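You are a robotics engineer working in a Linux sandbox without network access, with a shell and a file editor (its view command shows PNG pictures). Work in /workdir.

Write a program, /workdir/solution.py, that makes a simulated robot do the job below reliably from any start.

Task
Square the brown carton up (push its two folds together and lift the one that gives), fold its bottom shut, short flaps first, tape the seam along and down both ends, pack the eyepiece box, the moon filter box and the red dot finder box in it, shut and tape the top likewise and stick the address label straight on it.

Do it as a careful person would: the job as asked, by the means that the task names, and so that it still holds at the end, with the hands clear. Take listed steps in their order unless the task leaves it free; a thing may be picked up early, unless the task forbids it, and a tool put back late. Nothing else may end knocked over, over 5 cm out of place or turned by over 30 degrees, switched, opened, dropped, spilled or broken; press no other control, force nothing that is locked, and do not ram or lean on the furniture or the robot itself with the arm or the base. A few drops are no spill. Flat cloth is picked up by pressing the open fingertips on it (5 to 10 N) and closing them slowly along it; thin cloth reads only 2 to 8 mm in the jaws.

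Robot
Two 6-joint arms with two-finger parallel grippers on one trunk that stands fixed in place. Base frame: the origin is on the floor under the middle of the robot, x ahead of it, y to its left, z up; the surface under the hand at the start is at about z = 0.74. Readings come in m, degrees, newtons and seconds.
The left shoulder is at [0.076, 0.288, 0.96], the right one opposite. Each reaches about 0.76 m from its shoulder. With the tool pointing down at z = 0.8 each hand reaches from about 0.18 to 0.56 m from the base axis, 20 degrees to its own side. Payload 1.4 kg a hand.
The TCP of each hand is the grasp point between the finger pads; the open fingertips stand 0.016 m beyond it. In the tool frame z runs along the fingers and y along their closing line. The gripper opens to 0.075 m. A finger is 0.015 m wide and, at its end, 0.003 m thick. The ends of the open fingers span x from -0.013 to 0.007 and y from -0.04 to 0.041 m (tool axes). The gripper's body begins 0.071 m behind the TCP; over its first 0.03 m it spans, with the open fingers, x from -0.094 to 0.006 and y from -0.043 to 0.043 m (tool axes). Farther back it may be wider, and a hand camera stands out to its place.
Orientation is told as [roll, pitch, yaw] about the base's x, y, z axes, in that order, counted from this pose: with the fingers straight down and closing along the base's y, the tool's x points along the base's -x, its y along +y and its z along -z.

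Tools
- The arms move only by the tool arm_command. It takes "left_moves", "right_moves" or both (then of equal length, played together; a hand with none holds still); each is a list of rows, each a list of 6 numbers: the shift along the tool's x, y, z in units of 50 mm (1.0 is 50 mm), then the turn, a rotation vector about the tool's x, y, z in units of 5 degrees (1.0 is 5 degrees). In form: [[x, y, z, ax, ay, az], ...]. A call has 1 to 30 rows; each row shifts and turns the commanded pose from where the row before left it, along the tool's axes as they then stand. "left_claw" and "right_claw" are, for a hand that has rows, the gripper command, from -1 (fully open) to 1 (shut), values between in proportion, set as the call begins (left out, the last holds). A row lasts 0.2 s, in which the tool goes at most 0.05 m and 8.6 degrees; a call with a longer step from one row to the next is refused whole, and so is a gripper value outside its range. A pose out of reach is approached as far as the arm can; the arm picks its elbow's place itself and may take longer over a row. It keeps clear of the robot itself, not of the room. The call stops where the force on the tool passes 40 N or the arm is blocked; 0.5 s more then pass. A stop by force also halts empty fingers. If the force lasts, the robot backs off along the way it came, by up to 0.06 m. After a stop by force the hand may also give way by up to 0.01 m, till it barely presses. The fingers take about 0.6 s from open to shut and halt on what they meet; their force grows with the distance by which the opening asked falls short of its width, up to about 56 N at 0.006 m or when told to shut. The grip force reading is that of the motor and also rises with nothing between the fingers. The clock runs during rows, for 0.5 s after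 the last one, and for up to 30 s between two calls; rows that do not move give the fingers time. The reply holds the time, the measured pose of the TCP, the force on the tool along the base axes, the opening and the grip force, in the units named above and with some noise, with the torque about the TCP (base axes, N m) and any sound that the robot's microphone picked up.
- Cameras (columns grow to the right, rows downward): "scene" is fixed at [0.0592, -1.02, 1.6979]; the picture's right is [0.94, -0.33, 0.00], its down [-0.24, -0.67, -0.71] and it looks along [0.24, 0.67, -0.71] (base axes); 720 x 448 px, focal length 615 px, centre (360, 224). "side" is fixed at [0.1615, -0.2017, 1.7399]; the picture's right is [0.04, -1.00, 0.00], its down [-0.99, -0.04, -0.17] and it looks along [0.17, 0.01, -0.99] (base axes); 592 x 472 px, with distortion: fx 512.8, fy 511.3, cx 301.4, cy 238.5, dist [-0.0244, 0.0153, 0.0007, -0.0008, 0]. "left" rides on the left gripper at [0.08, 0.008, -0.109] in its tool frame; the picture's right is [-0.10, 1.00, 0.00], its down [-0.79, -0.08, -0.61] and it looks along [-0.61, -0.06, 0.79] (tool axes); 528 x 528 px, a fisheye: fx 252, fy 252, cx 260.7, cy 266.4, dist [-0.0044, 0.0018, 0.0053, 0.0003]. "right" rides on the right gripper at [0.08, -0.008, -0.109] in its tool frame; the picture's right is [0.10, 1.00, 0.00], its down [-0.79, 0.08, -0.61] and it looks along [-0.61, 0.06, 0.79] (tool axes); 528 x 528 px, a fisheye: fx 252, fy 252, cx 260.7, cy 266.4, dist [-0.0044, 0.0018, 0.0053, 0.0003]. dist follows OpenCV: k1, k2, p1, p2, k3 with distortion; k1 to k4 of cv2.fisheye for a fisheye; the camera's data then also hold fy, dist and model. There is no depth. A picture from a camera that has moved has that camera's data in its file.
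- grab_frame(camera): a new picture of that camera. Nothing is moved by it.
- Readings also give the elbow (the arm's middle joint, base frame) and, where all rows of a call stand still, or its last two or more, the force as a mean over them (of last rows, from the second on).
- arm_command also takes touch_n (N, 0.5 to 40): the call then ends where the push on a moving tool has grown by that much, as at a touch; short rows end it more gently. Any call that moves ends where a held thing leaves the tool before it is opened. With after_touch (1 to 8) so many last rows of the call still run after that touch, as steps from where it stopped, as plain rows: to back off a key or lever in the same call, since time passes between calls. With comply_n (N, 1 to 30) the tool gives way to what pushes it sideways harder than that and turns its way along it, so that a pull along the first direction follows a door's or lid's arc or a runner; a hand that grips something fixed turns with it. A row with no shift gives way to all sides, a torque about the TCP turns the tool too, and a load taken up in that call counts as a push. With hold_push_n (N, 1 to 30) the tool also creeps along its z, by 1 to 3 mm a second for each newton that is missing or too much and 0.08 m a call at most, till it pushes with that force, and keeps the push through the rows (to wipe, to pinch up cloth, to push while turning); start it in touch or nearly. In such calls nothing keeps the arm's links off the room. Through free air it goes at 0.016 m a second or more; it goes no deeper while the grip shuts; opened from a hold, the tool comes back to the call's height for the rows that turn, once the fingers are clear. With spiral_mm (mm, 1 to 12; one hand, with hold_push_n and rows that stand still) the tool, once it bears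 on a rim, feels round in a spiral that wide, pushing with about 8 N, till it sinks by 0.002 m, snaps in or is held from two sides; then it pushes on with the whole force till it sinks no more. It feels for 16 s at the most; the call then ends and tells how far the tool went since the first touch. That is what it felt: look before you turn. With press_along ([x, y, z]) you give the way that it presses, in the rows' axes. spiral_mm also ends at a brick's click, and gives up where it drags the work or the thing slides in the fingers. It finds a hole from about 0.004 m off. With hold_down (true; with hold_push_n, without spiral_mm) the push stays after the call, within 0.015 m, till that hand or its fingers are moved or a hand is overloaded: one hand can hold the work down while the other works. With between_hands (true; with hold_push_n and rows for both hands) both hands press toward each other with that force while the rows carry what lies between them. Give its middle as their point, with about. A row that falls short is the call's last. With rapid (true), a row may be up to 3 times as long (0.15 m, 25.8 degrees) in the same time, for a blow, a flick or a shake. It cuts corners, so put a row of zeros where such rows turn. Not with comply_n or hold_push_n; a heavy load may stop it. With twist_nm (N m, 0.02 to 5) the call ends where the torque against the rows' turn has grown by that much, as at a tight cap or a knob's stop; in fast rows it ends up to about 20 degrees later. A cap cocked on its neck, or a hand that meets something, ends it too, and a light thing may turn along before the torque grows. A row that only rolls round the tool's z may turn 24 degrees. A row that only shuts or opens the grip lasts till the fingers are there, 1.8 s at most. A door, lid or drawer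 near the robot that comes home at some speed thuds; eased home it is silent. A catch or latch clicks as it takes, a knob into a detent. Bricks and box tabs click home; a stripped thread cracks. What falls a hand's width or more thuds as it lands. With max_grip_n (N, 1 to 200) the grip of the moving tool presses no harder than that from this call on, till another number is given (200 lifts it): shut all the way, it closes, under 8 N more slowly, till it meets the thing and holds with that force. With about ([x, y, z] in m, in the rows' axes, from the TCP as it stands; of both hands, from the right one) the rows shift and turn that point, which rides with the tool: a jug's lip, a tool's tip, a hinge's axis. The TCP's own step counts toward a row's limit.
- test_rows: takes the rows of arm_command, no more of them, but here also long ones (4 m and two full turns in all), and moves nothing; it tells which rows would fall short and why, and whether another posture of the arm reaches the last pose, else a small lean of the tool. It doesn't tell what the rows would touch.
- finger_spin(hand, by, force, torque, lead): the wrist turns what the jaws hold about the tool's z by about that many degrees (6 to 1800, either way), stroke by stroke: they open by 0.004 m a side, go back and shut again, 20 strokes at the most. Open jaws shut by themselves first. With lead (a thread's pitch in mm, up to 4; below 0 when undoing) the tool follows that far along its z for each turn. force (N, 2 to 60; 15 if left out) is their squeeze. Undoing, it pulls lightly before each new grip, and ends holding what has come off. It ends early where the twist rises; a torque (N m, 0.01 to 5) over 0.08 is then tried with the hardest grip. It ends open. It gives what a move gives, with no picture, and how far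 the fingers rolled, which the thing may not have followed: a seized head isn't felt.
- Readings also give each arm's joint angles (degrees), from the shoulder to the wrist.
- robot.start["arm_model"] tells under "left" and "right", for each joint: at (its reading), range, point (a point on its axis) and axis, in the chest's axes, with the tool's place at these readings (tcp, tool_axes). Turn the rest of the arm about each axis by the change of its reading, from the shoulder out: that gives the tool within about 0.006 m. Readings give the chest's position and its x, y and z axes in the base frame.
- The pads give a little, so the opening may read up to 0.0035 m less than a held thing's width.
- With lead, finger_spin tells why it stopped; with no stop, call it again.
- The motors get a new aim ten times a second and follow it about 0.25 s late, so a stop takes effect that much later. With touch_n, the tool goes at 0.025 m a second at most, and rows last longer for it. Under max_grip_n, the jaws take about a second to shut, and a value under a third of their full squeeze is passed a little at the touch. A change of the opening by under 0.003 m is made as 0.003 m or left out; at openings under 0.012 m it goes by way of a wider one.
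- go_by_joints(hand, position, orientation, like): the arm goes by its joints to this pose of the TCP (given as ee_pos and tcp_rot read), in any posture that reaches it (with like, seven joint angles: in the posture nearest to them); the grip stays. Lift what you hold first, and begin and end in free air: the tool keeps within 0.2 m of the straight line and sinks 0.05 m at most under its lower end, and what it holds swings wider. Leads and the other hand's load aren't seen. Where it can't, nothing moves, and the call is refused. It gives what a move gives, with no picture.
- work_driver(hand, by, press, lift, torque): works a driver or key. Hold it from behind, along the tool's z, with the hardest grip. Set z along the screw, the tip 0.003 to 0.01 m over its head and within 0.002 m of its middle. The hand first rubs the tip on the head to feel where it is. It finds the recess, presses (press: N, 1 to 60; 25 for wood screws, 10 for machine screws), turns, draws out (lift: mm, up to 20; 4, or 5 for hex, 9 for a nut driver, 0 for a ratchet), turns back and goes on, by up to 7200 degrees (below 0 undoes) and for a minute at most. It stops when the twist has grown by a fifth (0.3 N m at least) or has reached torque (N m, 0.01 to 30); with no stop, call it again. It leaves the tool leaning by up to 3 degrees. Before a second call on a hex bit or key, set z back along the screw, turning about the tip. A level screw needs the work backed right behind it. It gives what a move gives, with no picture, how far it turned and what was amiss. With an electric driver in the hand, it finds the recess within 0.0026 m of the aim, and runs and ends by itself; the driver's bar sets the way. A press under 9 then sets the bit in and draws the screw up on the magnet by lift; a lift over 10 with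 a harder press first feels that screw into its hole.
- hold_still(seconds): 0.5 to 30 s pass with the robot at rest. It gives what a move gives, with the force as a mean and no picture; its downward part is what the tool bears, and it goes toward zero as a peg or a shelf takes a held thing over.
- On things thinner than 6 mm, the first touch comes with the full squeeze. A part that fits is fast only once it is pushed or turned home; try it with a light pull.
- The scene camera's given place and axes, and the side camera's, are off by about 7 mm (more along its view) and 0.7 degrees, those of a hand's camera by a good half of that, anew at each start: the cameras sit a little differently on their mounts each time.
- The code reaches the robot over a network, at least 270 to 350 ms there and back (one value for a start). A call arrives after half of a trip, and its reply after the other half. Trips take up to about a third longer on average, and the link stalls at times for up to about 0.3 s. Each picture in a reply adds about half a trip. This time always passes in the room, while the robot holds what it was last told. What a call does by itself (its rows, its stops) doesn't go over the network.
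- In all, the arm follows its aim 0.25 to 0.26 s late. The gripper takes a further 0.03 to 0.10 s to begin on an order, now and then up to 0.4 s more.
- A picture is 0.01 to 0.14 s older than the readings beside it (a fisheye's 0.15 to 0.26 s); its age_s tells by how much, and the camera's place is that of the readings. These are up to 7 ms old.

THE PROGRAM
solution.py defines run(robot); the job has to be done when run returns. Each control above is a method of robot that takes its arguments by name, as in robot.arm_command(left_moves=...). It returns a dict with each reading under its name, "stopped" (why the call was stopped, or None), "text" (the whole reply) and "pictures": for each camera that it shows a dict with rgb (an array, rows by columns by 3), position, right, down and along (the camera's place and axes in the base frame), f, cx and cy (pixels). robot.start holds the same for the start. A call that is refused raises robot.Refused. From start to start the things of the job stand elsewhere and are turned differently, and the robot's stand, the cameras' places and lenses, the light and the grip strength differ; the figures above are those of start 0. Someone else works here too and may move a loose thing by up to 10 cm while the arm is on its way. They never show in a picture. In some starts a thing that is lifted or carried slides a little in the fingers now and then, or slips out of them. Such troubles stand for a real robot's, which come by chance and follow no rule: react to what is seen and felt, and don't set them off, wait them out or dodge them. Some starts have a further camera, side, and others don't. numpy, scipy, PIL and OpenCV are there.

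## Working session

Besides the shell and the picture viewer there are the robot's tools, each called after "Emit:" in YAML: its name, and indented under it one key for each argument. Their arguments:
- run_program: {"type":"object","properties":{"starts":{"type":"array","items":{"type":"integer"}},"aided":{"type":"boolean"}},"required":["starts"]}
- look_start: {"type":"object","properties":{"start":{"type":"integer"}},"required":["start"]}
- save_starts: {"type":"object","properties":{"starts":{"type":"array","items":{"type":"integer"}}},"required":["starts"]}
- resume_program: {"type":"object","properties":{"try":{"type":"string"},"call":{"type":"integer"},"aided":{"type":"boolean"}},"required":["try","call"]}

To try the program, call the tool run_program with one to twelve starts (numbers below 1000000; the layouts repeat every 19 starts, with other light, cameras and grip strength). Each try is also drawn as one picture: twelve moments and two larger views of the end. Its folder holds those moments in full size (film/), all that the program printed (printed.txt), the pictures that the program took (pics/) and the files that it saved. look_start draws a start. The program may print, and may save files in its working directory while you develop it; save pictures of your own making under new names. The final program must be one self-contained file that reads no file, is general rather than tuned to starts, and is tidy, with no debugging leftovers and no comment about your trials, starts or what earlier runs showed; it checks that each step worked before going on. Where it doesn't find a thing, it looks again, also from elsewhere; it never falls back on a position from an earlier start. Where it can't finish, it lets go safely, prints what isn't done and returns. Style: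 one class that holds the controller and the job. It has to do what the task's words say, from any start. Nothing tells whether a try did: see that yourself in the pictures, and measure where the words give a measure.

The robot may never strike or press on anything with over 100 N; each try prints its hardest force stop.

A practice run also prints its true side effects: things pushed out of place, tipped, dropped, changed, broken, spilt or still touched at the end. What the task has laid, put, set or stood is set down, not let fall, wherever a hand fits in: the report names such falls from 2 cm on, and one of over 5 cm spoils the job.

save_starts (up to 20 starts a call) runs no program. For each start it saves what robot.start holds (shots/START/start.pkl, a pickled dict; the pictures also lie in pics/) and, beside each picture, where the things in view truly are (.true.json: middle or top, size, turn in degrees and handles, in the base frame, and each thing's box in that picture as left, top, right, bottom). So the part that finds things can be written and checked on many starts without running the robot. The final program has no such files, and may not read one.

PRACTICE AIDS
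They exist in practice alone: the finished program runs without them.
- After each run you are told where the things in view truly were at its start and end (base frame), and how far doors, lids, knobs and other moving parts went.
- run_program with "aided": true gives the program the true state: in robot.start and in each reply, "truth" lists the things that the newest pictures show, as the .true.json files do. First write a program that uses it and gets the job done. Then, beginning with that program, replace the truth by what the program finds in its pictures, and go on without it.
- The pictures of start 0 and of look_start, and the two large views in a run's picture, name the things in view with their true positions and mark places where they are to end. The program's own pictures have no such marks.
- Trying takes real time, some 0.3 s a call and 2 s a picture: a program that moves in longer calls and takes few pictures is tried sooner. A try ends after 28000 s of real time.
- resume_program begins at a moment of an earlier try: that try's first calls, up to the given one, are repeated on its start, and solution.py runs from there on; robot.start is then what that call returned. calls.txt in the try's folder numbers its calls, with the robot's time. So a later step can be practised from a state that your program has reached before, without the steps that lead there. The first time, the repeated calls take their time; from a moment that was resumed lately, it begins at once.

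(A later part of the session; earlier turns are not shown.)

```bash
cd /workdir; wc -l src/*.py; cat src/e_strokes.py
```

```text
  198 src/a_geometry.py
  114 src/b_things.py
  359 src/c_vision.py
  187 src/d_planning.py
  271 src/e_strokes.py
  295 src/f_control.py
  317 src/g_job.py
 1741 total


# ---------------------------------------------------------------- what the hands do to the carton

CORNER, FLAPS = 6, 7
FAR, LEFT_END, NEAR, RIGHT_END = range(4)
ENDS = LEFT_END, RIGHT_END
GROUND, OVERLAP = TABLE + PLY, 0.032
STANDING, RESTING = TABLE + HINGE[0] + FLAP, TABLE + HINGE[0] + PLY


def lying(carton, corner):
    """The carton on its long wall, with that wall where it is and the next one at this angle."""
    def rise(angle):
        return WIDTH / 2 * (heading(carton.yaw) * cos(angle) + Z * sin(angle))

    return carton.changed([0, 1, 2, CORNER], [*(carton.centre + rise(corner) - rise(carton.state[CORNER])), corner])


def folds(carton):
    """The middles of the fold that stays on the table and of the opposite one, which rises."""
    diagonal = carton.axes @ (LENGTH / 2 * X + WIDTH / 2 * heading(carton.state[CORNER]))
    return carton.centre - diagonal, carton.centre + diagonal


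def flaps_at(carton, flaps, angle):
    return carton.changed([FLAPS + flap for flap in flaps], angle)


def leaning(about, angles, axes):
    """Each of the orientations, turned by each of the angles."""
    return (turn(about, np.array(angles, float))[:, None] @ axes).reshape(-1, 3, 3)


BOTH_WAYS = leaning(Z, (0, 180), TOOL_DOWN)


def dragging(hands, carton, target):
    """Two fingertips press on the flat carton and draw it to the target."""
    reaches = []
    for name, along in ((LEFT, -0.1), (RIGHT, 0.11)):
        start, end = (each.centre + along * heading(each.yaw) + 0.005 * Z for each in (carton, target))
        steps = [Step(start + 0.03 * Z, -Z), Step(start, -Z), Step(start, -Z, -6 * Z),
                 Step(end, -Z, -6 * Z + 2 * unit(end - start)), Step(end, -Z), Step(end + 0.03 * Z, -Z)]
        reaches.append(Reach(hands[name].set(0), steps, ANY, ((1 + ANY[:, 2, 2]) / 0.15) ** 2))
    return reaches


def squaring(hands, carton, force):
    """One fingertip on the table pushes the low fold, the other pushes the opposite fold towards it and lifts it."""
    along, across, start = heading(carton.yaw), heading(carton.yaw + 90), carton.state[CORNER]
    steps = {}
    for name, fold, way in zip(HANDS, folds(carton) - vec(PLY, 0.008)[:, None] * Z, (along, -along)):
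        steps[name] = [Step(fold - 0.013 * way + 0.025 * Z, -Z), Step(fold - 0.013 * way, -Z, -2.5 * Z)]
    steps[LEFT] += [steps[LEFT][1], steps[LEFT][1]._replace(force=3 * along - 2.5 * Z)]
    steps[RIGHT] += [Step(fold + shift * along + 0.001 * Z, -Z) for shift in (0.013, -0.013 - OVERLAP)]
    for corner, push, shift, lean in ((2, 12, 0, 0), (8, 14, 0, 0), (8, force - 4, 0, 0), (11, force, 0, 0), (22, 18, 0, 0),
                                      (32, 13, 0, 0), (45, 10, 0, 0), (60, 6, 0, 0), (72, 4, 0, 0), (83, 3, 0, 2),
                                      (83, 3, 0.001, 4), (86, 3, 0.07, 15), (100, 3, 0.1, 24), (114, 3, 0.1, 26)):
        low, high = folds(lying(carton, max(corner, start))) + shift * along
        push = min(push, 500 / start) * unit(high - low)
        steps[LEFT].append(Step(low + 0.014 * Z, along, push * (X + Y), turn(across, -lean)) if shift else
                           Step(low, along, push - 2 * Z, turn(across, -lean)))
        steps[RIGHT].append(Step(high - 0.008 * Z, -along, 0.4 * Z - push))
    pitches, reaches = np.arange(-16, 17, 4), []
    for name, lean in ((LEFT, -30), (RIGHT, 6)):
        offered = leaning(along, pitches, turn(across, lean) @ turn(Z, carton.yaw + 90) @ BOTH_WAYS)
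        reaches.append(Reach(hands[name].set(0), steps[name], offered, np.repeat(pitches / 8, 2) ** 2, berth=0.008))
    return reaches


def overbending(hands, carton):
    """The fingers' slanted back takes the upper fold far past square; the other hand keeps the carton from sliding."""
    along, across, low, start = heading(carton.yaw), heading(carton.yaw + 90), folds(carton)[0], carton.state[CORNER]
    stop, presser = [], []
    for corner, gap, force, lean, back, lift in (
            (start, 0.025, 0, 20, 0.02, 0.025), (start, 0.003, 0, 20, 0.01, 0), (start, 0, 1.5, 20, 0, 0),
            (max(start + 9, 80), 0, 3, 10, 0, 0), (95, 0, 4, 0, 0, 0), (110, 0, 5, -18, 0, 0), (110, 0, 5, -24, 0.02, 0.012),
            (112, 0, 5, -26, 0.14, 0.12), (125, 0, 6, -26, 0.15, 0.13), (138, 0, 6, -26, 0.15, 0.13),
            (115, 0, 1, -24, 0.15, 0.13), (90, 0.005, 0, -20, 0.15, 0.13), (80, 0.03, 0, -20, 0.15, 0.13)):
        bent, twist = lying(carton, corner), turn(across, lean)
        way = twist @ unit(-0.9 * along - Z)
        stop.append(Step(low - back * along + lift * Z, along, (force / 2 * along - 2 * Z) * (back == 0), work=bent.boxes))
        presser.append(Step(folds(bent)[1] - (PLY + gap) * way, None, force * way, twist))
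    pitches = np.arange(-20, 21, 5)
    return [Reach(hands[LEFT].set(0), stop, ANY, berth=0.004),
            Reach(hands[RIGHT].set(0), presser, leaning(along, pitches, turn(Z, carton.yaw) @ BOTH_WAYS[1:]),
                  (pitches / 12) ** 2, vec(-0.035, 0, -0.004))]


def between(start, end, share):
    return start.changed(slice(6), start.state[:6] + share * (end.state[:6] - start.state[:6]))


def raising(start, end, bend):
    """The poses in which the carton is taken from lying to standing, at first with its upper flap bent out a little."""
    poses = []
    for share in np.linspace(0, 1, 7)[1:]:
        carton = between(start, end, share)
        roll = carton.state[5]
        poses.append(carton.changed(2, TABLE + (end.centre[2] - TABLE) * cos(roll) + (start.centre[2] - TABLE) * sin(roll) + 0.008))
    return [flaps_at(start, [NEAR], -bend), *poses, end]


def laying(start, end):
    """The poses in which the carton, hung by its taped end, comes off its open flaps and is rolled over one onto its wall."""
    def on_foot(carton, roll, lift=0.0):
        rolled = carton.changed(5, roll)
        return rolled.changed(slice(3), carton.centre + (carton.axes - rolled.axes) @ foot + lift * Z)

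    foot = vec(0, -WIDTH / 2 - PLY, STANDING - TABLE)
    hanging = on_foot(end, 133, 0.015)
    poses = [between(start, hanging, share) for share in (0, 0.2, 0.45, 0.75)]
    poses = [pose.changed(2, TABLE - pose.axes[2] @ foot + lift) for pose, lift in zip(poses, (0, 0, 0, 0.012))]
    return poses + [hanging, on_foot(end, 133, 0.003)] + [on_foot(end, roll) for roll in (122, 110, 100, 90)]


def pinching(hand, cartons, flap, aside):
    """A hand takes a long flap by its free edge, holds it while the carton passes through these poses, and leaves."""
    def step(carton, out):
        centre, _, axes = carton.boxes[4 + flap]
        return Step(centre + axes @ vec(aside, 0, out), twist=axes * vec(1, -1, 1), work=carton.boxes)

    steps = [step(cartons[0], 0.065), *(step(carton, 0.018) for carton in cartons), step(cartons[-1], 0.065)]
    return Reach(hand.set(0.045), steps, leaning(Y, range(-77, 78, 7), BOTH_WAYS))


def waiting(hand, work=()):
    """A hand that keeps out of the way on its own side."""
    return Reach(hand, [Step(vec(0.33, 0.4 * SIDE[hand.name], 1.03), work=work)], ANY, 1 + ANY[:, 2, 2], berth=0.03)


def squeezing(hands, cartons, pivot, follow):
    """Two fingertips take the carton by its short walls, between which it is free to swing, and carry it along."""
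    reaches = []
    for name in HANDS:
        side, steps, dislike = np.sign(cartons[0].axes[1, 0]) * SIDE[name], [], 0
        for carton, gap, push in [(cartons[0], 0.025, 0), (cartons[0], 0, 0), *((each, 0, 6.5) for each in cartons), (cartons[-1], 0.025, 0)]:
            centre, _, axes = carton.boxes[LEFT_END if side > 0 else RIGHT_END]
            inward, twist = axes[:, 1], turn(Z, follow * wrapped(carton.yaw - cartons[0].yaw))
            face = centre + axes @ vec(side * pivot[1], -PLY / 2, pivot[2])
            steps.append(Step(face - gap * inward, inward, push * (0.1 * Z - side * carton.axes[:, 0]), twist,
                              [Box(face + 0.1 * inward, vec(0.17, 0.1, 0.17), axes)]))
            slant = np.abs(inward @ twist @ ANY)  # Only a corner of the fingertip lets the carton swing.
            dislike = np.maximum(dislike, (np.maximum(vec(0.25, 0.4, 0.6) - slant, 0) ** 2).sum(1) / 0.08 ** 2)
        reaches.append(Reach(hands[name].set(0), steps, ANY, dislike))
    return reaches


class Fold(Reach):
    """A fingertip that folds an upper flap from where it stands to a goal. Open jaws push with a pad, which does not slip."""

    def __init__(self, hand, carton, flap, goal, radius, aside=0.0):
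        self.carton, self.flap, self.goal, self.radius, self.aside = carton, flap, goal, radius, aside
        self.start, self.out = carton.state[FLAPS + flap], -carton.boxes[flap].axes[:, 1]
        steps = [self.step(self.start, 0.014, 0.028), self.step(self.start, 0.012)]
        steps += [self.step(angle) for angle in np.linspace(self.start + 15, goal, 5)]
        dislike = 0
        if hand.width:
            askew, lean = np.abs(np.cross(self.out, Z) @ ANY)[:, 1], -(self.out @ ANY)[:, 2]
            dislike = (askew / 0.25) ** 2 + ((lean - 0.35) / 0.12) ** 2
        super().__init__(hand, steps, ANY, dislike, berth=0.008)

    def step(self, angle, gap=0.0, beyond=0.0):
        boxes = flaps_at(self.carton, [self.flap], angle).boxes
        centre, _, axes = boxes[4 + self.flap]
        point = centre + axes @ vec(self.aside, PLY / 2 + gap, self.radius + beyond - FLAP / 2)
        force = np.interp(angle, (0, 15, 45, 80), (0.5, 6.5, 6, 3.5)) if self.start < 20 else 2.5
        force = -force * (gap == 0) * (axes[:, 1] + np.interp(angle, (15, 50), (0.25, 0)) * Z)
        return Step(point, -axes[:, 1], force, turn(axes[:, 0], np.interp(angle, (100, 150), (0, -16))), boxes)

    def working_point(self, step, axes):
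        outward = axes[..., 1] * np.sign(axes[..., 1] @ self.out)[..., None]
        return fingertip(axes, step.way) + outward * (self.hand.width / 2 + 0.002 * (self.hand.width > 0))

    def angle(self, point):
        """The flap's angle when the fingertip is at the point."""
        centre, _, axes = flaps_at(self.carton, [self.flap], 0).boxes[4 + self.flap]
        _, out, up = (point - centre) @ axes + vec(0, PLY / 2, FLAP / 2)
        return np.degrees(np.arctan2(-out, up) + PLY / self.radius)


class Brace(Reach):
    """A fingertip across the carton from a fold, which takes that fold's push."""

    def __init__(self, hand, fold):
        opposite, self.fold = (fold.flap + 2) % 4, fold
        centre, _, axes = fold.carton.boxes[opposite]
        self.point = centre + axes @ vec(fold.aside, -PLY / 2, 0.07 if fold.carton.state[FLAPS + opposite] < 10 else 0.038)
        super().__init__(hand, [self.step(0, 0.016, 0.028), self.step(0, 0.012), self.step(20)], ANY, berth=0.008)

    def step(self, angle, gap=0.0, beyond=0.0):
        way, pushing = self.fold.out, self.fold.step(angle, gap)
        return Step(self.point - gap * way + beyond * Z, way, -way * dot(pushing.force, way), work=pushing.work)


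def folding(hands, carton, pusher, flap):
    """One hand folds a flap and the other braces the carton, so that their pushes cancel but for a twist towards square."""
    aside = np.clip(0.0008 * (90 - carton.state[CORNER]), -0.007, 0.007) * (flap in ENDS)
    fold = Fold(hands[pusher].set(0.03), carton, flap, 98 if flap in ENDS else 90, 0.06, aside)
    return [fold, Brace(hands[OTHER[pusher]].set(0), fold)]


def overfolding(hands, carton):
    """The two hands take both short flaps so far in that they spring back to level."""
    return [Fold(hands[name].set(0), carton, flap, 152, 0.053) for name, flap in zip(HANDS, ENDS)]


# ---------------------------------------------------------------- what the hands do with the tape gun and the goods

GUN_WEIGHT, HANDLE, ROLLER_RADIUS = 4.5, 0.022, 0.012
TAPING_GRIP = vec(-0.05, -0.018, -0.005), turn(Y, -10) @ BOTH_WAYS[1]
TURNING_GRIP = vec(-0.085, -0.018, -0.005), BOTH_WAYS[0]
END, TOP = LENGTH / 2 + PLY + ROLLER_RADIUS, HINGE[0] + PLY + ROLLER_RADIUS


def in_tool(thing, tcp, axes):
    return thing.posed((thing.centre - tcp) @ axes, axes.T @ thing.axes)


def at_gun(hand, guns, grip):
    """Down to the handle of the gun in each of these places."""
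    steps = [Step(gun.centre + gun.axes @ grip[0] + up * Z, twist=gun.axes, work=gun.boxes) for gun in guns for up in (0.06, 0)]
    return Reach(hand.set(0.056), steps, grip[1][None], berth=0.008)


def placing(hand, thing, hover):
    """Down with the held thing to where the given one is."""
    steps = [Step(thing.centre + up * Z, twist=thing.axes) for up in (hover, 0.012, 0)]
    return Reach(hand, steps, hand.held.axes.T[None], at=hand.held.centre)


def roller_step(carton, along, up, tilt, push=0.0, press=0.0):
    """The gun's roller along the seam from the middle and above the top; the gun leans forward by the tilt."""
    seam, level = heading(carton.yaw), turn(Z, carton.yaw)
    return Step(carton.centre + along * seam + (TOP + up) * Z, None, push * seam - press * Z,
                level @ turn(Y, tilt) @ np.column_stack([-Z, -X, Y]))


def taping(hands, carton):
    """The gun's way up the first end and on, with the other hand on both flaps; then the rest, with it beside the seam."""
    def rolling(*steps):
        return Reach(gun, [roller_step(carton, *step) for step in steps], held.axes.T[None], at=held.centre + held.axes @ ROLLER)

    def holding(along, across, force):
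        point = carton.centre + level @ vec(along, across, HINGE[0] + PLY)
        return [Step(point + 0.07 * Z, -Z), Step(point + 0.005 * Z, -Z, -0.4 * force * Z), Step(point, -Z, -force * Z, work=shut)]

    level, shut = turn(Z, carton.yaw), flaps_at(carton, range(4), 90).boxes
    held = hands[RIGHT].held or in_tool(Thing(gun_parts, ZERO), *TAPING_GRIP)
    gun = hands[RIGHT].set(HANDLE, held, GUN_WEIGHT)
    gun.tool = np.vstack([gun.tool, [*(held.centre + held.axes @ BUTT), 0.036]])  # The robot keeps wide of its other arm.
    ready = holding(0.065, -0.1, 0)[0]
    return ([rolling((-END - 0.025, -0.07, -10), (-END, -0.07, -10, 7), (-END, -0.036, -10, 7, -2), (-END, -0.014, -10, 7, -2),
                     (0.005 - END, -0.002, -10, 5, 1), (0.015 - END, 0, -10, 2, 5), (-0.05, 0, -4, 1, 7)),
             Reach(hands[LEFT].set(0.063), holding(0.055, 0, 15), leaning(level[:, 1], range(-60, 61, 6), level @ BOTH_WAYS))],
            [rolling((-0.05, 0, -4, 1, 7), (0, 0, 15, 1, 7), (0.04, 0, 30, 1, 7), (0.075, 0, 42, 1, 7), (END - 0.015, 0, 42, 0, 4.5),
                     (END + 0.004, -0.012, 42), (END, -0.02, 42, -5), (END, -0.075, 42, -5, 2), (END, -0.07, 32, -4),
                     (END, -0.065, 22, -4), (END + 0.025, -0.06, 30), (END + 0.025, 0.04, 20)),
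             Reach(hands[LEFT].set(0), [ready] * 3 + holding(0.065, -0.05, 13), ANY)])


def packing(hand, box, target, work):
    """Ways to take the box by its upper sides and to lower it to the target, among the boxes of the work."""
    size, pitches = box.state[6:], np.arange(-40, 41, 5)
    offered = leaning(X, pitches, turn(Z, 90) @ BOTH_WAYS)
    for along, flip in itertools.product(np.linspace(-1, 1, 5) * (size[1] / 2 - 0.012), (0, 180)):
        end, grip = target.changed(3, target.yaw + flip), vec(0, along, size[2] / 2 - 0.015)
        steps = [Step(each.centre + each.axes @ grip + up * Z, -Z, twist=each.axes, work=boxes)
                 for each, up, boxes in ((box, 0.06, ()), (box, 0, ()), (end, 0.09, work), (end, 0.003, work))]
        yield Reach(hand.set(size[0] + 0.008), steps, offered, np.repeat(pitches / 30, 2) ** 2 + (along / 0.03) ** 2, berth=0.008)
```

```bash
cd /workdir; cat src/f_control.py
```

```text
# ---------------------------------------------------------------- the controller and the job

FAST, STEADY, GENTLE = 0.24, 0.09, 0.045
JOINT_FRICTION = np.radians([0.22, 0.55, 0.55, 0.45, 0.4, 0.4])
SURVEY = (((0.33, 0.2, 1.02), (0, -10, 0)), ((0.42, 0.25, 0.96), (0, 0, 0)), ((0.4, 0.15, 1.0), (-40, -20, 0)),
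          ((0.38, 0.1, 1.0), (-30, -15, 20)), ((0.4, 0.1, 1.0), (-85, -45, 0)))
SIDES = {LEFT: vec(-0.3, 1, 1.1), RIGHT: vec(0.1, -1, 1.1)}
OTHER_SIDES = {LEFT: vec(-0.6, 0.5, 1.3), RIGHT: vec(-0.7, -0.6, 1.2)}


class Unfinished(Exception):
    """A step that could not be done."""


class Job:
    def __init__(self, robot):
        self.robot, self.reading = robot, robot.start
        self.calibration = Calibration()
        self.hands = {name: Hand(name, self.calibration, OPEN) for name in HANDS}
        self.aim = {name: self.read_joints(name) for name in HANDS}
        self.play = {name: np.zeros(6) for name in HANDS}
        self.things = {"table": Thing(table_parts, (0.15, 0, TABLE))}
        self.sounds, self.astray = "", set()
        self.scene_eye = vec(*robot.start["pictures"]["scene"]["position"])

    # ------------------------------------------------------------ moving

    def call(self, control, **arguments):
        try:
            reply = getattr(self.robot, control)(**arguments)
        except self.robot.Refused as refusal:
            raise Unfinished(f"the robot refused {control}: {refusal}") from refusal
        self.reading, self.sounds = {**self.reading, **reply}, self.sounds + reply.get("heard", "")
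        return reply

    def read_joints(self, name):
        axes = Rotation.from_euler("xyz", self.reading[f"{name}_tcp_rot"], degrees=True).as_matrix() @ TOOL_DOWN
        return inverse(name, vec(*self.reading[f"{name}_ee_pos"]), axes)

    def joints(self, name):
        return self.read_joints(name) + self.calibration.offsets(name)

    def arm(self, name):
        return forward(name, self.joints(name))

    def spheres(self, name):
        return self.hands[name].spheres(self.joints(name))

    def boxes(self, *but):
        return [MOUNT] + [box for name, thing in self.things.items() if name not in but for box in thing.boxes]

    def move(self, paths, speed=FAST, rest=0, **options):
        """Leads the tools straight from one set of joint angles to the next. Returns whether nothing stopped them."""
        poses, aims = {}, {}
        for name, path in paths.items():
            aims[name] = [self.aim[name]]
            for order in self.hands[name].order(np.array(path)):
                change = order - aims[name][-1] + self.play[name]
                self.play[name] = np.clip(self.play[name] + 2 * change, -JOINT_FRICTION, JOINT_FRICTION)
                aims[name].append(order + self.play[name])
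            if not np.isfinite(aims[name]).all():
                raise Unfinished(f"a place is out of the {name} hand's reach")
            poses[name] = forward(name, np.array(aims[name]))
        spin = min(42, 15 + 150 * speed)
        times = np.max([np.maximum(norm(np.diff(arm.tcp, axis=0)) / speed, apart(arm.axes[1:], arm.axes[:-1]) / spin)
                        for arm in poses.values()], 0)
        times = np.r_[0, np.cumsum(times + 1e-6)]
        ticks = np.r_[np.linspace(0, times[-1], int(times[-1] / 0.2) + 2), [times[-1]] * rest]
        rows = {}
        for name, arm in poses.items():
            tcp, axes = interp1d(times, arm.tcp, axis=0)(ticks), Slerp(times, Rotation.from_matrix(arm.axes))(ticks)
            rows[name] = np.hstack([axes[:-1].inv().apply(np.diff(tcp, axis=0)) / 0.05,
                                    (axes[:-1].inv() * axes[1:]).as_rotvec(degrees=True) / 5])
            self.aim[name] = aims[name][-1]
        for first in range(0, len(ticks) - 1, 30):
            moves = {f"{name}_moves": rows[name][first:first + 30].tolist() for name in paths}
            claws = {f"{name}_claw": 1 if self.hands[name].held else 1 - 2 * self.hands[name].width / OPEN for name in paths}
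            reply = self.call("arm_command", **moves, **claws, **options)
            if reply["stopped"] or "out of reach" in reply["text"]:
                self.aim.update({name: self.read_joints(name) for name in (HANDS if reply["stopped"] else paths)})
                self.astray = set() if reply["stopped"] else self.astray | set(paths)
                return False
        return True

    def routes(self, goals):
        """Moves that bring the hands to their goals through free air: together if they can, else one by one."""
        boxes = self.boxes()
        for berth, order in itertools.product((0.025, 0.008), itertools.permutations(goals)):
            now, paths = {name: self.joints(name) for name in HANDS}, {}
            for name in order:
                other = OTHER[name]
                path = route(self.hands[name], now[name], goals[name], boxes, self.hands[other].spheres(now[other]), berth)
                if path is None:
                    break
                paths[name], now[name] = resampled(path, 30), goals[name]
            else:
                if len(paths) == 2:
                    gaps = between_spheres(*(self.hands[name].spheres(path) for name, path in paths.items())).min(1)
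                    if gaps.min() > min(0.03, gaps[0] - 0.003, gaps[-1] - 0.003):
                        return [paths]
                return [{name: path} for name, path in paths.items()]
        raise Unfinished("no free way was found for the hands")

    def travel(self, goals, rest=0):
        for _ in range(3):
            if all(self.move({name: path[1:] for name, path in paths.items()}, rest=rest) for paths in self.routes(goals)):
                for name in self.astray & set(goals):  # After a row that fell short the commanded pose is known only roughly.
                    self.astray.remove(name)
                    aim = forward(name, self.aim[name])
                    angles = Rotation.from_matrix(aim.axes @ TOOL_DOWN).as_euler("xyz", degrees=True)
                    self.call("go_by_joints", hand=name, position=aim.tcp.tolist(), orientation=angles.tolist())
                return
        raise Unfinished("the hands were stopped on their way")

    def plan(self, *reaches, but=(), beside=False):
        """Plans the reaches among all things but the named ones and, if asked, beside the other hand as it stands."""
        parked = [self.spheres(OTHER[reaches[0].hand.name])] if beside else []
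        for reach in reaches:
            reach.prefer(self.joints(reach.hand.name))
        return plan(reaches, self.boxes(*but), parked)

    def begin(self, *reaches, rest=0):
        """Brings the hands of planned reaches to their first steps."""
        if any(reach.axes is None for reach in reaches):
            raise Unfinished("the hands cannot get at the work")
        self.hands.update({reach.hand.name: reach.hand for reach in reaches})
        self.travel({reach.hand.name: reach.joints(reach.steps[0])[0] for reach in reaches}, rest)

    def where(self, reach, step):
        """Where the point is that the hand is to bring to the step."""
        arm = self.arm(reach.hand.name)
        return arm.tcp + reach.working_point(step, arm.axes)

    def follow(self, steps, speed=GENTLE, gain=0.0, rest=0, **options):
        """Takes each reach through its steps; with a gain, makes up for that share of the miss from then on."""
        done = self.move({reach.hand.name: [reach.joints(step)[1] for step in path] for reach, path in steps.items()},
                         speed, rest, **options)
        for reach, path in steps.items():
            reach.bias = np.clip(reach.bias + gain * (path[-1].point - self.where(reach, path[-1])), -0.03, 0.03)
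        return done

    def settle(self, steps, speed=GENTLE, within=0.0025):
        """Brings each reach exactly to its step in free air."""
        for _ in range(3):
            self.follow({reach: [step] for reach, step in steps.items()}, speed, gain=0.8)
            if all(norm(step.point - self.where(reach, step)) < within for reach, step in steps.items()):
                return

    def feel(self, steps, speed=0.035):
        """Presses on each step's place and, along the force, takes where the hand comes to rest for that place."""
        self.follow({reach: [step] for reach, step in steps.items()}, speed)
        for reach, step in steps.items():
            way = unit(step.force)
            reach.bias = reach.bias + way * dot(self.where(reach, step) - step.point - reach.bias, way)

    def withdraw(self, shifts, speed=0.12):
        """Shifts hands from where they are, with no push left in them."""
        goals = {name: inverse(name, self.arm(name).tcp + shift, self.arm(name).axes) for name, shift in shifts.items()}
        for _ in range(2):
            if self.move({name: [goal] for name, goal in goals.items() if np.isfinite(goal).all()}, speed):
                return

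    def carry_on(self, reaches, first, last=None, speed=GENTLE, **options):
        return self.follow({reach: reach.steps[first:last] for reach in reaches}, speed, **options)

    # ------------------------------------------------------------ looking

    def view(self, camera):
        picture = self.call("grab_frame", camera=camera)["pictures"][camera]
        view = View(camera, picture, self.read_joints(camera) if camera in HANDS else None)
        view.readings = {name: (self.hands[name], self.read_joints(name)) for name in HANDS}
        return view

    def sight(self, views):
        sight = Sight(views, self.calibration)
        for view in sight.views:
            spheres = [hand.spheres(joints + self.calibration.offsets(name)) for name, (hand, joints) in view.readings.items()]
            view.mask(*(np.concatenate(column) for column in zip(*spheres)))
        return sight

    def look(self, target, sides=SIDES, away=0.21):
        """Pictures of the target from the fixed camera and from the hands, as nearly as can be from the given sides."""
        at, reaches = vec(0.04, 0, away), []
        for name, side in sides.items():
            toward = ANY @ unit(vec(0.08, 0, -0.109) - at)
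            reaches.append(Reach(self.hands[name], [Step(target)], ANY, 12 * (1 - toward @ unit(side)), at, 0.03))
            reaches[-1].prefer(self.joints(name))
        line = Rotation.align_vectors([self.scene_eye - target], [X])[0].as_matrix()
        parked = [self.spheres(name) for name in HANDS if name not in sides]
        for clear in ([Box(target + 0.3 * line[:, 0], vec(0.3, 0.04, 0.04), line)], []):
            if plan(reaches, self.boxes() + clear, parked) < FEASIBLE:
                self.begin(*reaches, rest=1)
                break
        return self.glance(sides)

    def glance(self, names=HANDS):
        return self.sight([self.view(camera) for camera in (*names, "scene")])

    def find_things(self, sight):
        """Each thing as the pictures show it, with the share of its outline that was found."""
        found = {name: self.find_box(sight, name) for name in GOODS}
        red = sight.spot("red", 0.03, (0.15, -0.7, 0.79), (0.7, -0.25, 0.79))
        for name, guess, spans in (
                ("board", Thing(solid, found["moon filter box"][0].centre * (X + Y) + (TABLE + BOARD[2] / 2) * Z,
                                found["eyepiece box"][0].yaw, shape=BOARD), (0.016, 0.016, 10)),
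                ("gun", Thing(gun_parts, (red[0] + 0.03, red[1], TABLE + 0.029), colour="red"), (0.11, 0.06, 30)),
                ("feeder", Thing(feeder_parts, (0.55, 0.18, TABLE + 0.075), -90, colour="white"), (0.15, 0.18, 45)),
                ("sign", Thing(sign_parts, (0.65, -0.15, TABLE), colour="white"), (0.15, 0.2, 0)),
                ("carton", Thing(carton_parts, (0.42, -0.2, GROUND + 0.0026), -80, 0, 90, [2] + [0] * 8), (0.15, 0.15, 30))):
            found[name] = sight.locate([guess], spans, others=[box for thing, _ in found.values() for box in thing.boxes])
        return found

    @staticmethod
    def find_box(sight, name):
        size, colour = GOODS[name]
        z = TABLE + BOARD[2] + size[2] / 2
        place = sight.spot(colour, 0.02, (0.15, -0.15, z), (0.65, 0.5, z))
        return sight.locate([Thing(solid, place, shape=size, colour=colour)], (0.016, 0.016, 90), count=2)

    def survey(self):
        """Looks at the table from several places, finds all things and calibrates the arms by what they saw."""
        for shift in (ZERO, vec(-0.04, 0.03, 0.04)):
            views = []
            for position, (yaw, pitch, roll) in SURVEY:
                self.travel({name: inverse(name, (position + shift) * vec(1, side, 1) + 0.07 * (side - 1) * Y,
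                                           turn(Z, side * yaw) @ turn(Y, pitch) @ turn(X, side * roll) @ TOOL_DOWN)
                             for name, side in SIDE.items()}, rest=1)
                views += [self.view(name) for name in HANDS]
            for name in HANDS:
                self.calibration.learn_mounting([view for view in views if view.name == name])
            sight = self.sight(views + [self.view("scene")])
            sight.tie()
            found = self.find_things(sight)
            things, scores = sight.fit([thing for thing, _ in found.values()], [ON_TABLE] * len(found),
                                       reaches=(8, 6, 4, 3, 2, 2), keep=True)
            self.scores = dict(zip(found, scores))
            if min(scores) > 0.4:
                sight.teach(self.calibration)
                self.things.update(zip(found, things))
                self.things["table"] = Thing(table_parts, (self.things["sign"].centre[0] - 0.385, 0, TABLE))
                self.gun_home = self.things["gun"]
                return
        raise Unfinished("not all things were found on the table")

    def find_carton(self, sight, guesses, spans, scans):
        others, lies, opened = self.boxes("carton", "table"), guesses[0].state[5] > 0, len(guesses) > 1 or guesses[0].state[CORNER] > 15
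        spread = np.r_[ON_TABLE + (0, 0, 0.005 * (lies and opened), 0), 0, 0, 5 * opened, [0 if lies else 3] * 8]
        carton, score = sight.locate(guesses, spans, spread, others, 5 if len(guesses) > 1 else 2)
        if scans:
            for index, values in scans:
                carton = sight.scan(carton, index, values, others)
            (carton,), (score,) = sight.fit([carton], [spread], others)
        if lies:
            corner = np.clip(carton.state[CORNER], 2, 135)
            carton = carton.changed([2, CORNER], (GROUND + WIDTH / 2 * sin(corner), corner))
        return carton, score

    def track(self, *guesses, scans=()):
        """Finds the carton near one of the guesses; scans holds (index, values) for its unsure angles."""
        self.carton = guesses[0]
        for spans, sides in (((0.035, 0.035, 10), SIDES), ((0.16, 0.16, 35), OTHER_SIDES)):
            carton, score = self.find_carton(self.look(guesses[0].centre + 0.03 * Z, sides), guesses, spans, scans)
            self.scores = [score]
            if score > 0.48:
                self.carton = carton
                return
        raise Unfinished("the carton was lost from sight")

    def find(self, name, hand):
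        """Finds a loose thing anew: near where it was, or else anywhere around."""
        thing, others = self.things[name], self.boxes(name, "table")
        for sides, spans in (({hand: SIDES[hand]}, (0.02, 0.02, 10)), (OTHER_SIDES, (0.12, 0.12, 90))):
            found, score = self.look(thing.centre, sides, 0.17).locate([thing], spans, others=others)
            self.scores = [score]
            if score > 0.45:
                self.things[name] = found
                return
        raise Unfinished(f"the {name} was lost from sight")

    def stayed(self, name, hand):
        """Whether a thing is still where it was, as the hand above it sees."""
        thing = self.things[name]
        found, score = self.glance([hand]).locate([thing], (0.007, 0.007, 0), others=self.boxes(name, "table"), count=1)
        self.scores = [score]
        return score > 0.45 and norm(found.centre - thing.centre) < 0.007

    @property
    def carton(self):
        return self.things["carton"]

    @carton.setter
    def carton(self, carton):
        self.things["carton"] = carton
```

```bash
cd /workdir; cat src/g_job.py
```

```text
    # ------------------------------------------------------------ choosing places

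    def room(self, thing, *but):
        """The gap between the thing and the nearest other one, the table apart."""
        return distance(Outline(thing, 0.02).of(thing)[:, 0], self.boxes("table", *but)).min()

    def inside_edge(self, thing, along, across):
        """How far the given extent of the thing, along and across its yaw, stays from the table's front edge."""
        return thing.centre[0] - abs(along * cos(thing.yaw)) - abs(across * sin(thing.yaw)) - self.things["table"].centre[0]

    @staticmethod
    def cheapest(options, rate, most=25):
        """Of (cost, option) pairs, the option that costs least once what rate gives for it is added."""
        best = (np.inf, None)
        for count, (cost, option) in enumerate(sorted(options, key=lambda pair: pair[0])):
            if cost > best[0] - 0.5 or count >= most * (1 if best[1] else 4):
                break
            best = min(best, (cost + rate(option), option), key=lambda pair: pair[0])
        if best[1] is None:
            raise Unfinished("there is no place where the hands can get at the work")
        return best[1]

    def best_way(self, ways, but=("carton",), beside=False):
        """The cheapest of several lists of reaches, planned."""
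        return self.cheapest([(0, way) for way in ways], lambda way: self.plan(*way, but=but, beside=beside))

    def place_to_square(self):
        """Where the flat carton's folds are best to get at: where it lies, unless another place is much better."""
        carton, boxes, options = self.carton, self.boxes("carton"), [(-5, self.carton)]
        for x, y, yaw in itertools.product(np.arange(0.28, 0.53, 0.025), np.arange(-0.3, -0.08, 0.015), (-100, -90, -80)):
            there = carton.changed([0, 1, 3], (x, y, yaw))
            if self.inside_edge(there, 0.18, 0.05) > 0.02:
                options.append(((norm(there.centre - carton.centre) + abs(yaw - carton.yaw) * 0.002) / 0.05, there))

        def rate(there):
            lack = max(0.02 - self.room(there, "carton"), 0)
            return plan(squaring(self.hands, there, 26), boxes) + (lack / 0.008) ** 2 if lack < 0.018 else np.inf

        return self.cheapest(options, rate, 150)

    def station(self, height):
        """A place for the upright carton amid those where its seam can be taped."""
        options, boxes = [], self.boxes("carton")
        for x, y, yaw in itertools.product(np.arange(0.32, 0.57, 0.02), np.arange(-0.2, -0.01, 0.01), range(120, 142, 3)):
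            carton = Thing(carton_parts, (x, y, height), yaw, shape=[90] + [0] * 8)
            aside = y + 0.115 - 0.008 * (yaw - 130) + 0.25 * (x - 0.4) - 0.7 * (STANDING - height)
            if abs(aside) < 0.07 and self.inside_edge(carton, 0.11, 0.08) > 0.01:
                lack = max(0.07 - self.room(carton, "carton"), 0)
                options.append(((lack / 0.02) ** 2 + (aside / 0.028) ** 2 + ((x - 0.42) / 0.06) ** 2 + ((yaw - 129) / 10) ** 2, carton))
        return self.cheapest(options, lambda carton: sum(plan(way, boxes) for way in taping(self.hands, carton)), 12)

    # ------------------------------------------------------------ squaring the carton and standing it up

    def drag(self, target):
        reaches = dragging(self.hands, self.carton, target)
        self.begin(*self.best_way([reaches]))
        self.carry_on(reaches, 1, 3)
        self.carry_on(reaches, 3, speed=STEADY)
        self.track(target)

    def push_folds(self, force):
        """Pushes the carton's two folds together and lifts the one that gives."""
        def span():
            return norm(self.where(lifter, lifter.steps[4]) - self.where(stop, stop.steps[4]))

        stop, lifter = reaches = self.best_way([squaring(self.hands, self.carton, force)])
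        carton, along = self.carton, heading(self.carton.yaw)
        self.begin(*reaches)
        self.feel({reach: reach.steps[1] for reach in reaches})
        opened = self.carry_on(reaches, 2, 4) and span() > norm(np.subtract(*folds(carton))) - 0.8 * OVERLAP
        if opened:
            for reach in reaches:
                reach.bias += along * dot(self.where(reach, reach.steps[4]) - reach.steps[4].point, along)
            self.carry_on(reaches, 4, 8, 0.06, rest=3)
            before = span()
            opened = self.carry_on(reaches, 8, 11, 0.07) and (0.012 if carton.state[CORNER] < 30 else -0.02) < before - span() < 0.05
        if opened:
            self.carry_on(reaches, 11, None, 0.08, rest=3)
            self.withdraw({LEFT: 0.005 * Z, RIGHT: 0.15 * along})
            carton = carton.changed(slice(2), (carton.centre + self.where(stop, stop.steps[4]) - folds(carton)[0])[:2])
        else:
            self.follow({reach: [reach.steps[4]._replace(force=ZERO)] for reach in reaches}, 0.07)
        self.withdraw({LEFT: 0.02 * Z - 0.02 * along, RIGHT: 0.02 * Z + 0.02 * along})
        self.track(*(lying(carton, corner) for corner in np.arange(2, 68, 5)[::-1 if opened else 1]))

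    def overbend(self):
        """Takes the walls so far past square that they spring back to about square."""
        reaches = self.best_way([overbending(self.hands, self.carton)])
        self.begin(*reaches)
        self.carry_on(reaches, 1, 3)
        self.carry_on(reaches, 3, 7, 0.06)
        self.carry_on(reaches, 7, 10, 0.12, rest=10)
        self.carry_on(reaches, 10, speed=STEADY)
        self.track(*(lying(self.carton, corner) for corner in range(88, 30, -5)))

    def square(self):
        for attempt in range(9):
            corner = self.carton.state[CORNER]
            if corner > 76:
                return
            if corner > 52:
                self.overbend()
                continue
            for _ in range(3 if corner < 15 else 0):
                target = self.place_to_square()
                if target is self.carton:
                    break
                self.drag(target)
            self.push_folds(25)
        raise Unfinished("the carton could not be squared")

    def swing(self, cartons, pivot):
        """Carries the carton, between two fingertips, through these poses and lets go."""
        def span():
            return norm(np.subtract(*(self.where(reach, reach.steps[1]) for reach in reaches)))

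        reaches = self.best_way([squeezing(self.hands, cartons, pivot, follow) for follow in (1, 0.7, 0.4)])
        self.begin(*reaches)
        self.settle({reach: reach.steps[0] for reach in reaches})
        self.carry_on(reaches, 1, 3)
        self.feel({reach: reach.steps[2] for reach in reaches})
        held = span()
        for index in range(3, len(cartons) + 2):
            if not self.carry_on(reaches, index, index + 1, 0.07) or span() < held - 0.025:
                break
        self.follow({reach: [reach.steps[index]._replace(force=ZERO)] for reach in reaches})
        self.withdraw({reach.hand.name: -0.03 * reach.steps[index].way for reach in reaches})

    def shift_carton(self, target):
        self.swing([between(self.carton, target, share) for share in np.linspace(0, 1, 4)], ZERO)
        self.track(self.carton.changed(slice(6), target.state[:6]))

    def raisings(self, start, end):
        """Ways to take the lying carton by its upper long flap and to stand it up, each after what it costs."""
        swept = [box for carton in raising(start, end, 0) for box in carton.boxes]
        return [((bend / 6) ** 2, [pinching(self.hands[name], raising(start, end, bend), NEAR, aside), waiting(self.hands[OTHER[name]], swept)])
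                for bend, aside, name in itertools.product((0, 5, 9, 14), (0, -0.05, 0.05), HANDS)]

    def stand_up(self, height=STANDING):
        """Stands the lying carton at its station with the end up that faces the robot."""
        station = self.station(height)
        end = self.carton.changed(slice(6), station.state[:6]).changed(3, station.yaw - 180)
        holder, idle = self.cheapest(self.raisings(self.carton, end), lambda way: self.plan(*way, but=["carton"]))
        self.begin(holder, idle)
        self.settle({holder: holder.steps[0]})
        self.settle({holder: holder.steps[1]})
        self.grip(holder.hand.set(0), 35)
        self.carry_on([holder], 2, -2, STEADY)
        self.settle({holder: holder.steps[-2]})
        self.grip(holder.hand)
        self.carry_on([holder], -1, speed=STEADY)
        self.track(end.changed(3, station.yaw), scans=[(CORNER, range(70, 111, 3))] * (height == STANDING))

    def lay_down(self):
        """Lays the carton, which stands on its top flaps, on a long wall with those flaps towards the robot."""
        start = Thing(carton_parts, self.carton.centre, self.carton.yaw - 180, 0, 180, [90] + [0] * 4 + [90] * 4)
        station, boxes, options = self.station(RESTING), self.boxes("carton"), []
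        pivot, upright = vec(0, 0.05, -0.03), start.changed(slice(6), station.state[:6] - 180 * np.eye(6)[3])
        for x, y, yaw in itertools.product(np.arange(0.32, 0.57, 0.02), np.arange(-0.2, -0.03, 0.02), (-90, -80, -70, -60)):
            end = start.changed(slice(6), (x, y, GROUND + WIDTH / 2, yaw, 0, 90))
            if self.inside_edge(end, 0.08, 0.126) > 0:
                options.append(((norm(end.centre[:2] - start.centre[:2]) / 0.07) ** 2 + ((yaw + 75) / 20) ** 2, end))

        def rate(end):
            poses = laying(start, end)
            lack = max(0.035 - min(self.room(pose, "carton") for pose in poses[1::2]), 0)
            cost = (lack / 0.008) ** 2 + (plan(squeezing(self.hands, poses, pivot, 0.7), boxes) if lack < 0.025 else np.inf)
            return cost + min(plan(way, boxes) + bend for bend, way in self.raisings(end, upright)[::6]) if cost < FEASIBLE else np.inf

        end = self.cheapest(options, rate, 12)
        self.swing(laying(start, end), pivot)
        self.track(end)

    def turn_over(self):
        self.lay_down()
        self.stand_up(RESTING)

    # ------------------------------------------------------------ flaps

    def bend(self, ways, seconds):
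        """Takes the fingertips round with their flaps, never far ahead, and after some seconds back again."""
        reaches = self.best_way(ways)
        folds = [reach for reach in reaches if isinstance(reach, Fold)]
        self.begin(*reaches)
        self.settle({reach: reach.steps[1] for reach in reaches})
        angles, goal = [min(fold.start for fold in folds)], folds[0].goal
        lead = angles[0] - 8
        while angles[-1] < goal - 4 and (len(angles) < 6 or angles[-1] > angles[-5] + 5):
            lead = min(lead + 16, angles[-1] + 20, goal)
            if not self.follow({reach: [reach.step(lead)] for reach in reaches}, 0.06, gain=0.6):
                break
            angles.append(min(fold.angle(self.where(fold, fold.step(lead))) for fold in folds))
        self.call("hold_still", seconds=seconds)
        for reach in reaches:
            reach.bias = ZERO
        back = np.linspace(angles[-1], 0.45 * angles[-1], 5)
        self.follow({reach: [*(reach.step(angle, 0.003) for angle in back), reach.step(back[-1], 0.02, 0.02)] for reach in reaches}, STEADY)
        rest, flaps = (0.52 + 0.025 * seconds) * angles[-1], [fold.flap for fold in folds]
        self.track(flaps_at(self.carton, flaps, rest), scans=[(FLAPS + flap, rest + np.arange(-20, 21, 4)) for flap in flaps])

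    def grip(self, hand, force=200):
        """Opens or shuts a hand where it stands and returns the opening that it reaches."""
        self.hands[hand.name] = hand
        claw = 1 if hand.held else 1 - 2 * hand.width / OPEN
        self.call("arm_command", **{f"{hand.name}_moves": [[0] * 6] * 4, f"{hand.name}_claw": claw}, max_grip_n=force)
        return self.reading[f"{hand.name}_grip_width"]

    def fold(self, flap, seconds):
        self.bend([folding(self.hands, self.carton, name, flap) for name in HANDS], seconds)

    def fold_short_flaps(self):
        for flap in ENDS:
            self.fold(flap, 0.5)
        self.bend([overfolding(self.hands, self.carton)], 4)

    def fold_long_flaps(self):
        for flap in (FAR, NEAR):
            self.fold(flap, 2)

    # ------------------------------------------------------------ taking things and putting them down

    def take(self, name, hand, ways, width, weight):
        """Finds a thing, takes it in the best of the ways that there are for it, and lifts it."""
        for _ in range(5):
            self.find(name, hand)
            reach, = self.best_way([[way] for way in ways(self.things[name])], [name], beside=True)
            above, around = reach.steps[:2]
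            self.begin(reach)
            self.settle({reach: above})
            if not self.stayed(name, hand):
                continue
            self.follow({reach: [around._replace(point=around.point + 0.012 * Z)]}, STEADY)
            self.settle({reach: around})
            arm = self.arm(hand)
            if abs(self.grip(reach.hand.set(width, in_tool(self.things[name], arm.tcp, arm.axes), weight)) - width) < 0.007:
                self.follow({reach: [above]}, 0.06)
                if self.holds(hand):
                    self.gun_left = self.things.pop(name)
                    return reach
            self.grip(reach.hand)
            self.follow({reach: [above]}, STEADY)
        raise Unfinished(f"the {name} could not be picked up")

    def holds(self, hand):
        return self.reading[f"{hand}_grip_width"] > self.hands[hand].width - 0.008

    def put(self, name, hand, target, hover, opening):
        """Sets the held thing down at the target and lets go."""
        holding = self.hands[hand]
        reach = placing(holding, target, hover)
        self.begin(reach)
        self.settle({reach: reach.steps[0]})
        self.carry_on([reach], 1, 2, STEADY)
        self.hands[hand] = holding.set(holding.width, holding.held)
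        self.carry_on([reach], 2)
        self.grip(holding.set(opening))
        self.things[name] = target
        self.withdraw({hand: hover * Z})

    # ------------------------------------------------------------ taping

    def gun_rest(self):
        """A place near the gun's own where it lies turned so that it can be taken for taping."""
        home, options = self.gun_home, []
        for x, y, yaw in itertools.product(np.arange(-0.09, 0.03, 0.02), np.arange(-0.02, 0.09, 0.02), range(35, 76, 10)):
            gun = home.changed([0, 1, 3], (*(home.centre[:2] + (x, y)), yaw))
            if self.inside_edge(gun, 0, 0) > 0.06:
                options.append(((max(0.12 - self.room(gun, "gun"), 0) / 0.03) ** 2 + (np.hypot(x, y - 0.02) / 0.05) ** 2, gun))
        boxes = self.boxes("gun")
        return self.cheapest(options, lambda gun: sum(plan([at_gun(self.hands[RIGHT], [gun], grip)], boxes)
                                                      for grip in (TURNING_GRIP, TAPING_GRIP)), 60)

    def move_gun(self, target):
        self.take("gun", RIGHT, lambda gun: [at_gun(self.hands[RIGHT], [gun, target], TURNING_GRIP)], HANDLE, GUN_WEIGHT)
        self.put("gun", RIGHT, target, 0.06, 0.056)

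    def take_gun(self):
        if plan([at_gun(self.hands[RIGHT], [self.things["gun"]], TAPING_GRIP)], self.boxes("gun")) > 8:
            self.move_gun(self.gun_rest())
        self.take("gun", RIGHT, lambda gun: [at_gun(self.hands[RIGHT], [gun], TAPING_GRIP)], HANDLE, GUN_WEIGHT)

    def lay_tape(self):
        (gun, astride), (onward, beside) = stages = taping(self.hands, self.carton)
        for reaches in stages:
            self.plan(*reaches, but=["carton"])
        self.begin(gun, astride)
        self.settle({reach: reach.steps[0] for reach in (gun, astride)})
        self.carry_on([astride], 1, speed=0.06)
        self.carton, self.sounds = flaps_at(self.carton, range(4), 90), ""
        self.carry_on([gun], 1, 2, rest=3)
        self.carry_on([gun], 2, speed=0.05)
        self.follow({astride: astride.steps[::-1]}, 0.12)
        self.begin(beside)
        onward.bias = gun.bias
        self.carry_on([onward], 1, 4, 0.07)
        self.settle({beside: beside.steps[3]}, STEADY, 0.005)
        self.carry_on([beside], 4, speed=STEADY)
        self.carry_on([onward], 4, 6, 0.035)
        for _ in range(3):
            if self.where(onward, onward.steps[5])[2] < onward.steps[5].point[2] + 0.006:
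                break
            onward.bias = onward.bias + 0.007 * heading(self.carton.yaw)
            self.follow({onward: [onward.steps[4], onward.steps[5]]}, 0.035)
        self.carry_on([onward], 6, 8)
        self.carry_on([onward], 8, 10)
        self.carry_on([onward], 10, speed=STEADY)
        self.follow({beside: beside.steps[:1:-1]}, 0.12)

    def tape(self):
        if sum(plan(way, self.boxes("carton")) for way in taping(self.hands, self.carton)) > 7:
            self.shift_carton(self.station(self.carton.centre[2]))
        self.take_gun()
        rest = self.gun_left
        self.lay_tape()
        self.put("gun", RIGHT, rest, 0.06, 0.056)
        self.track(self.carton)
```

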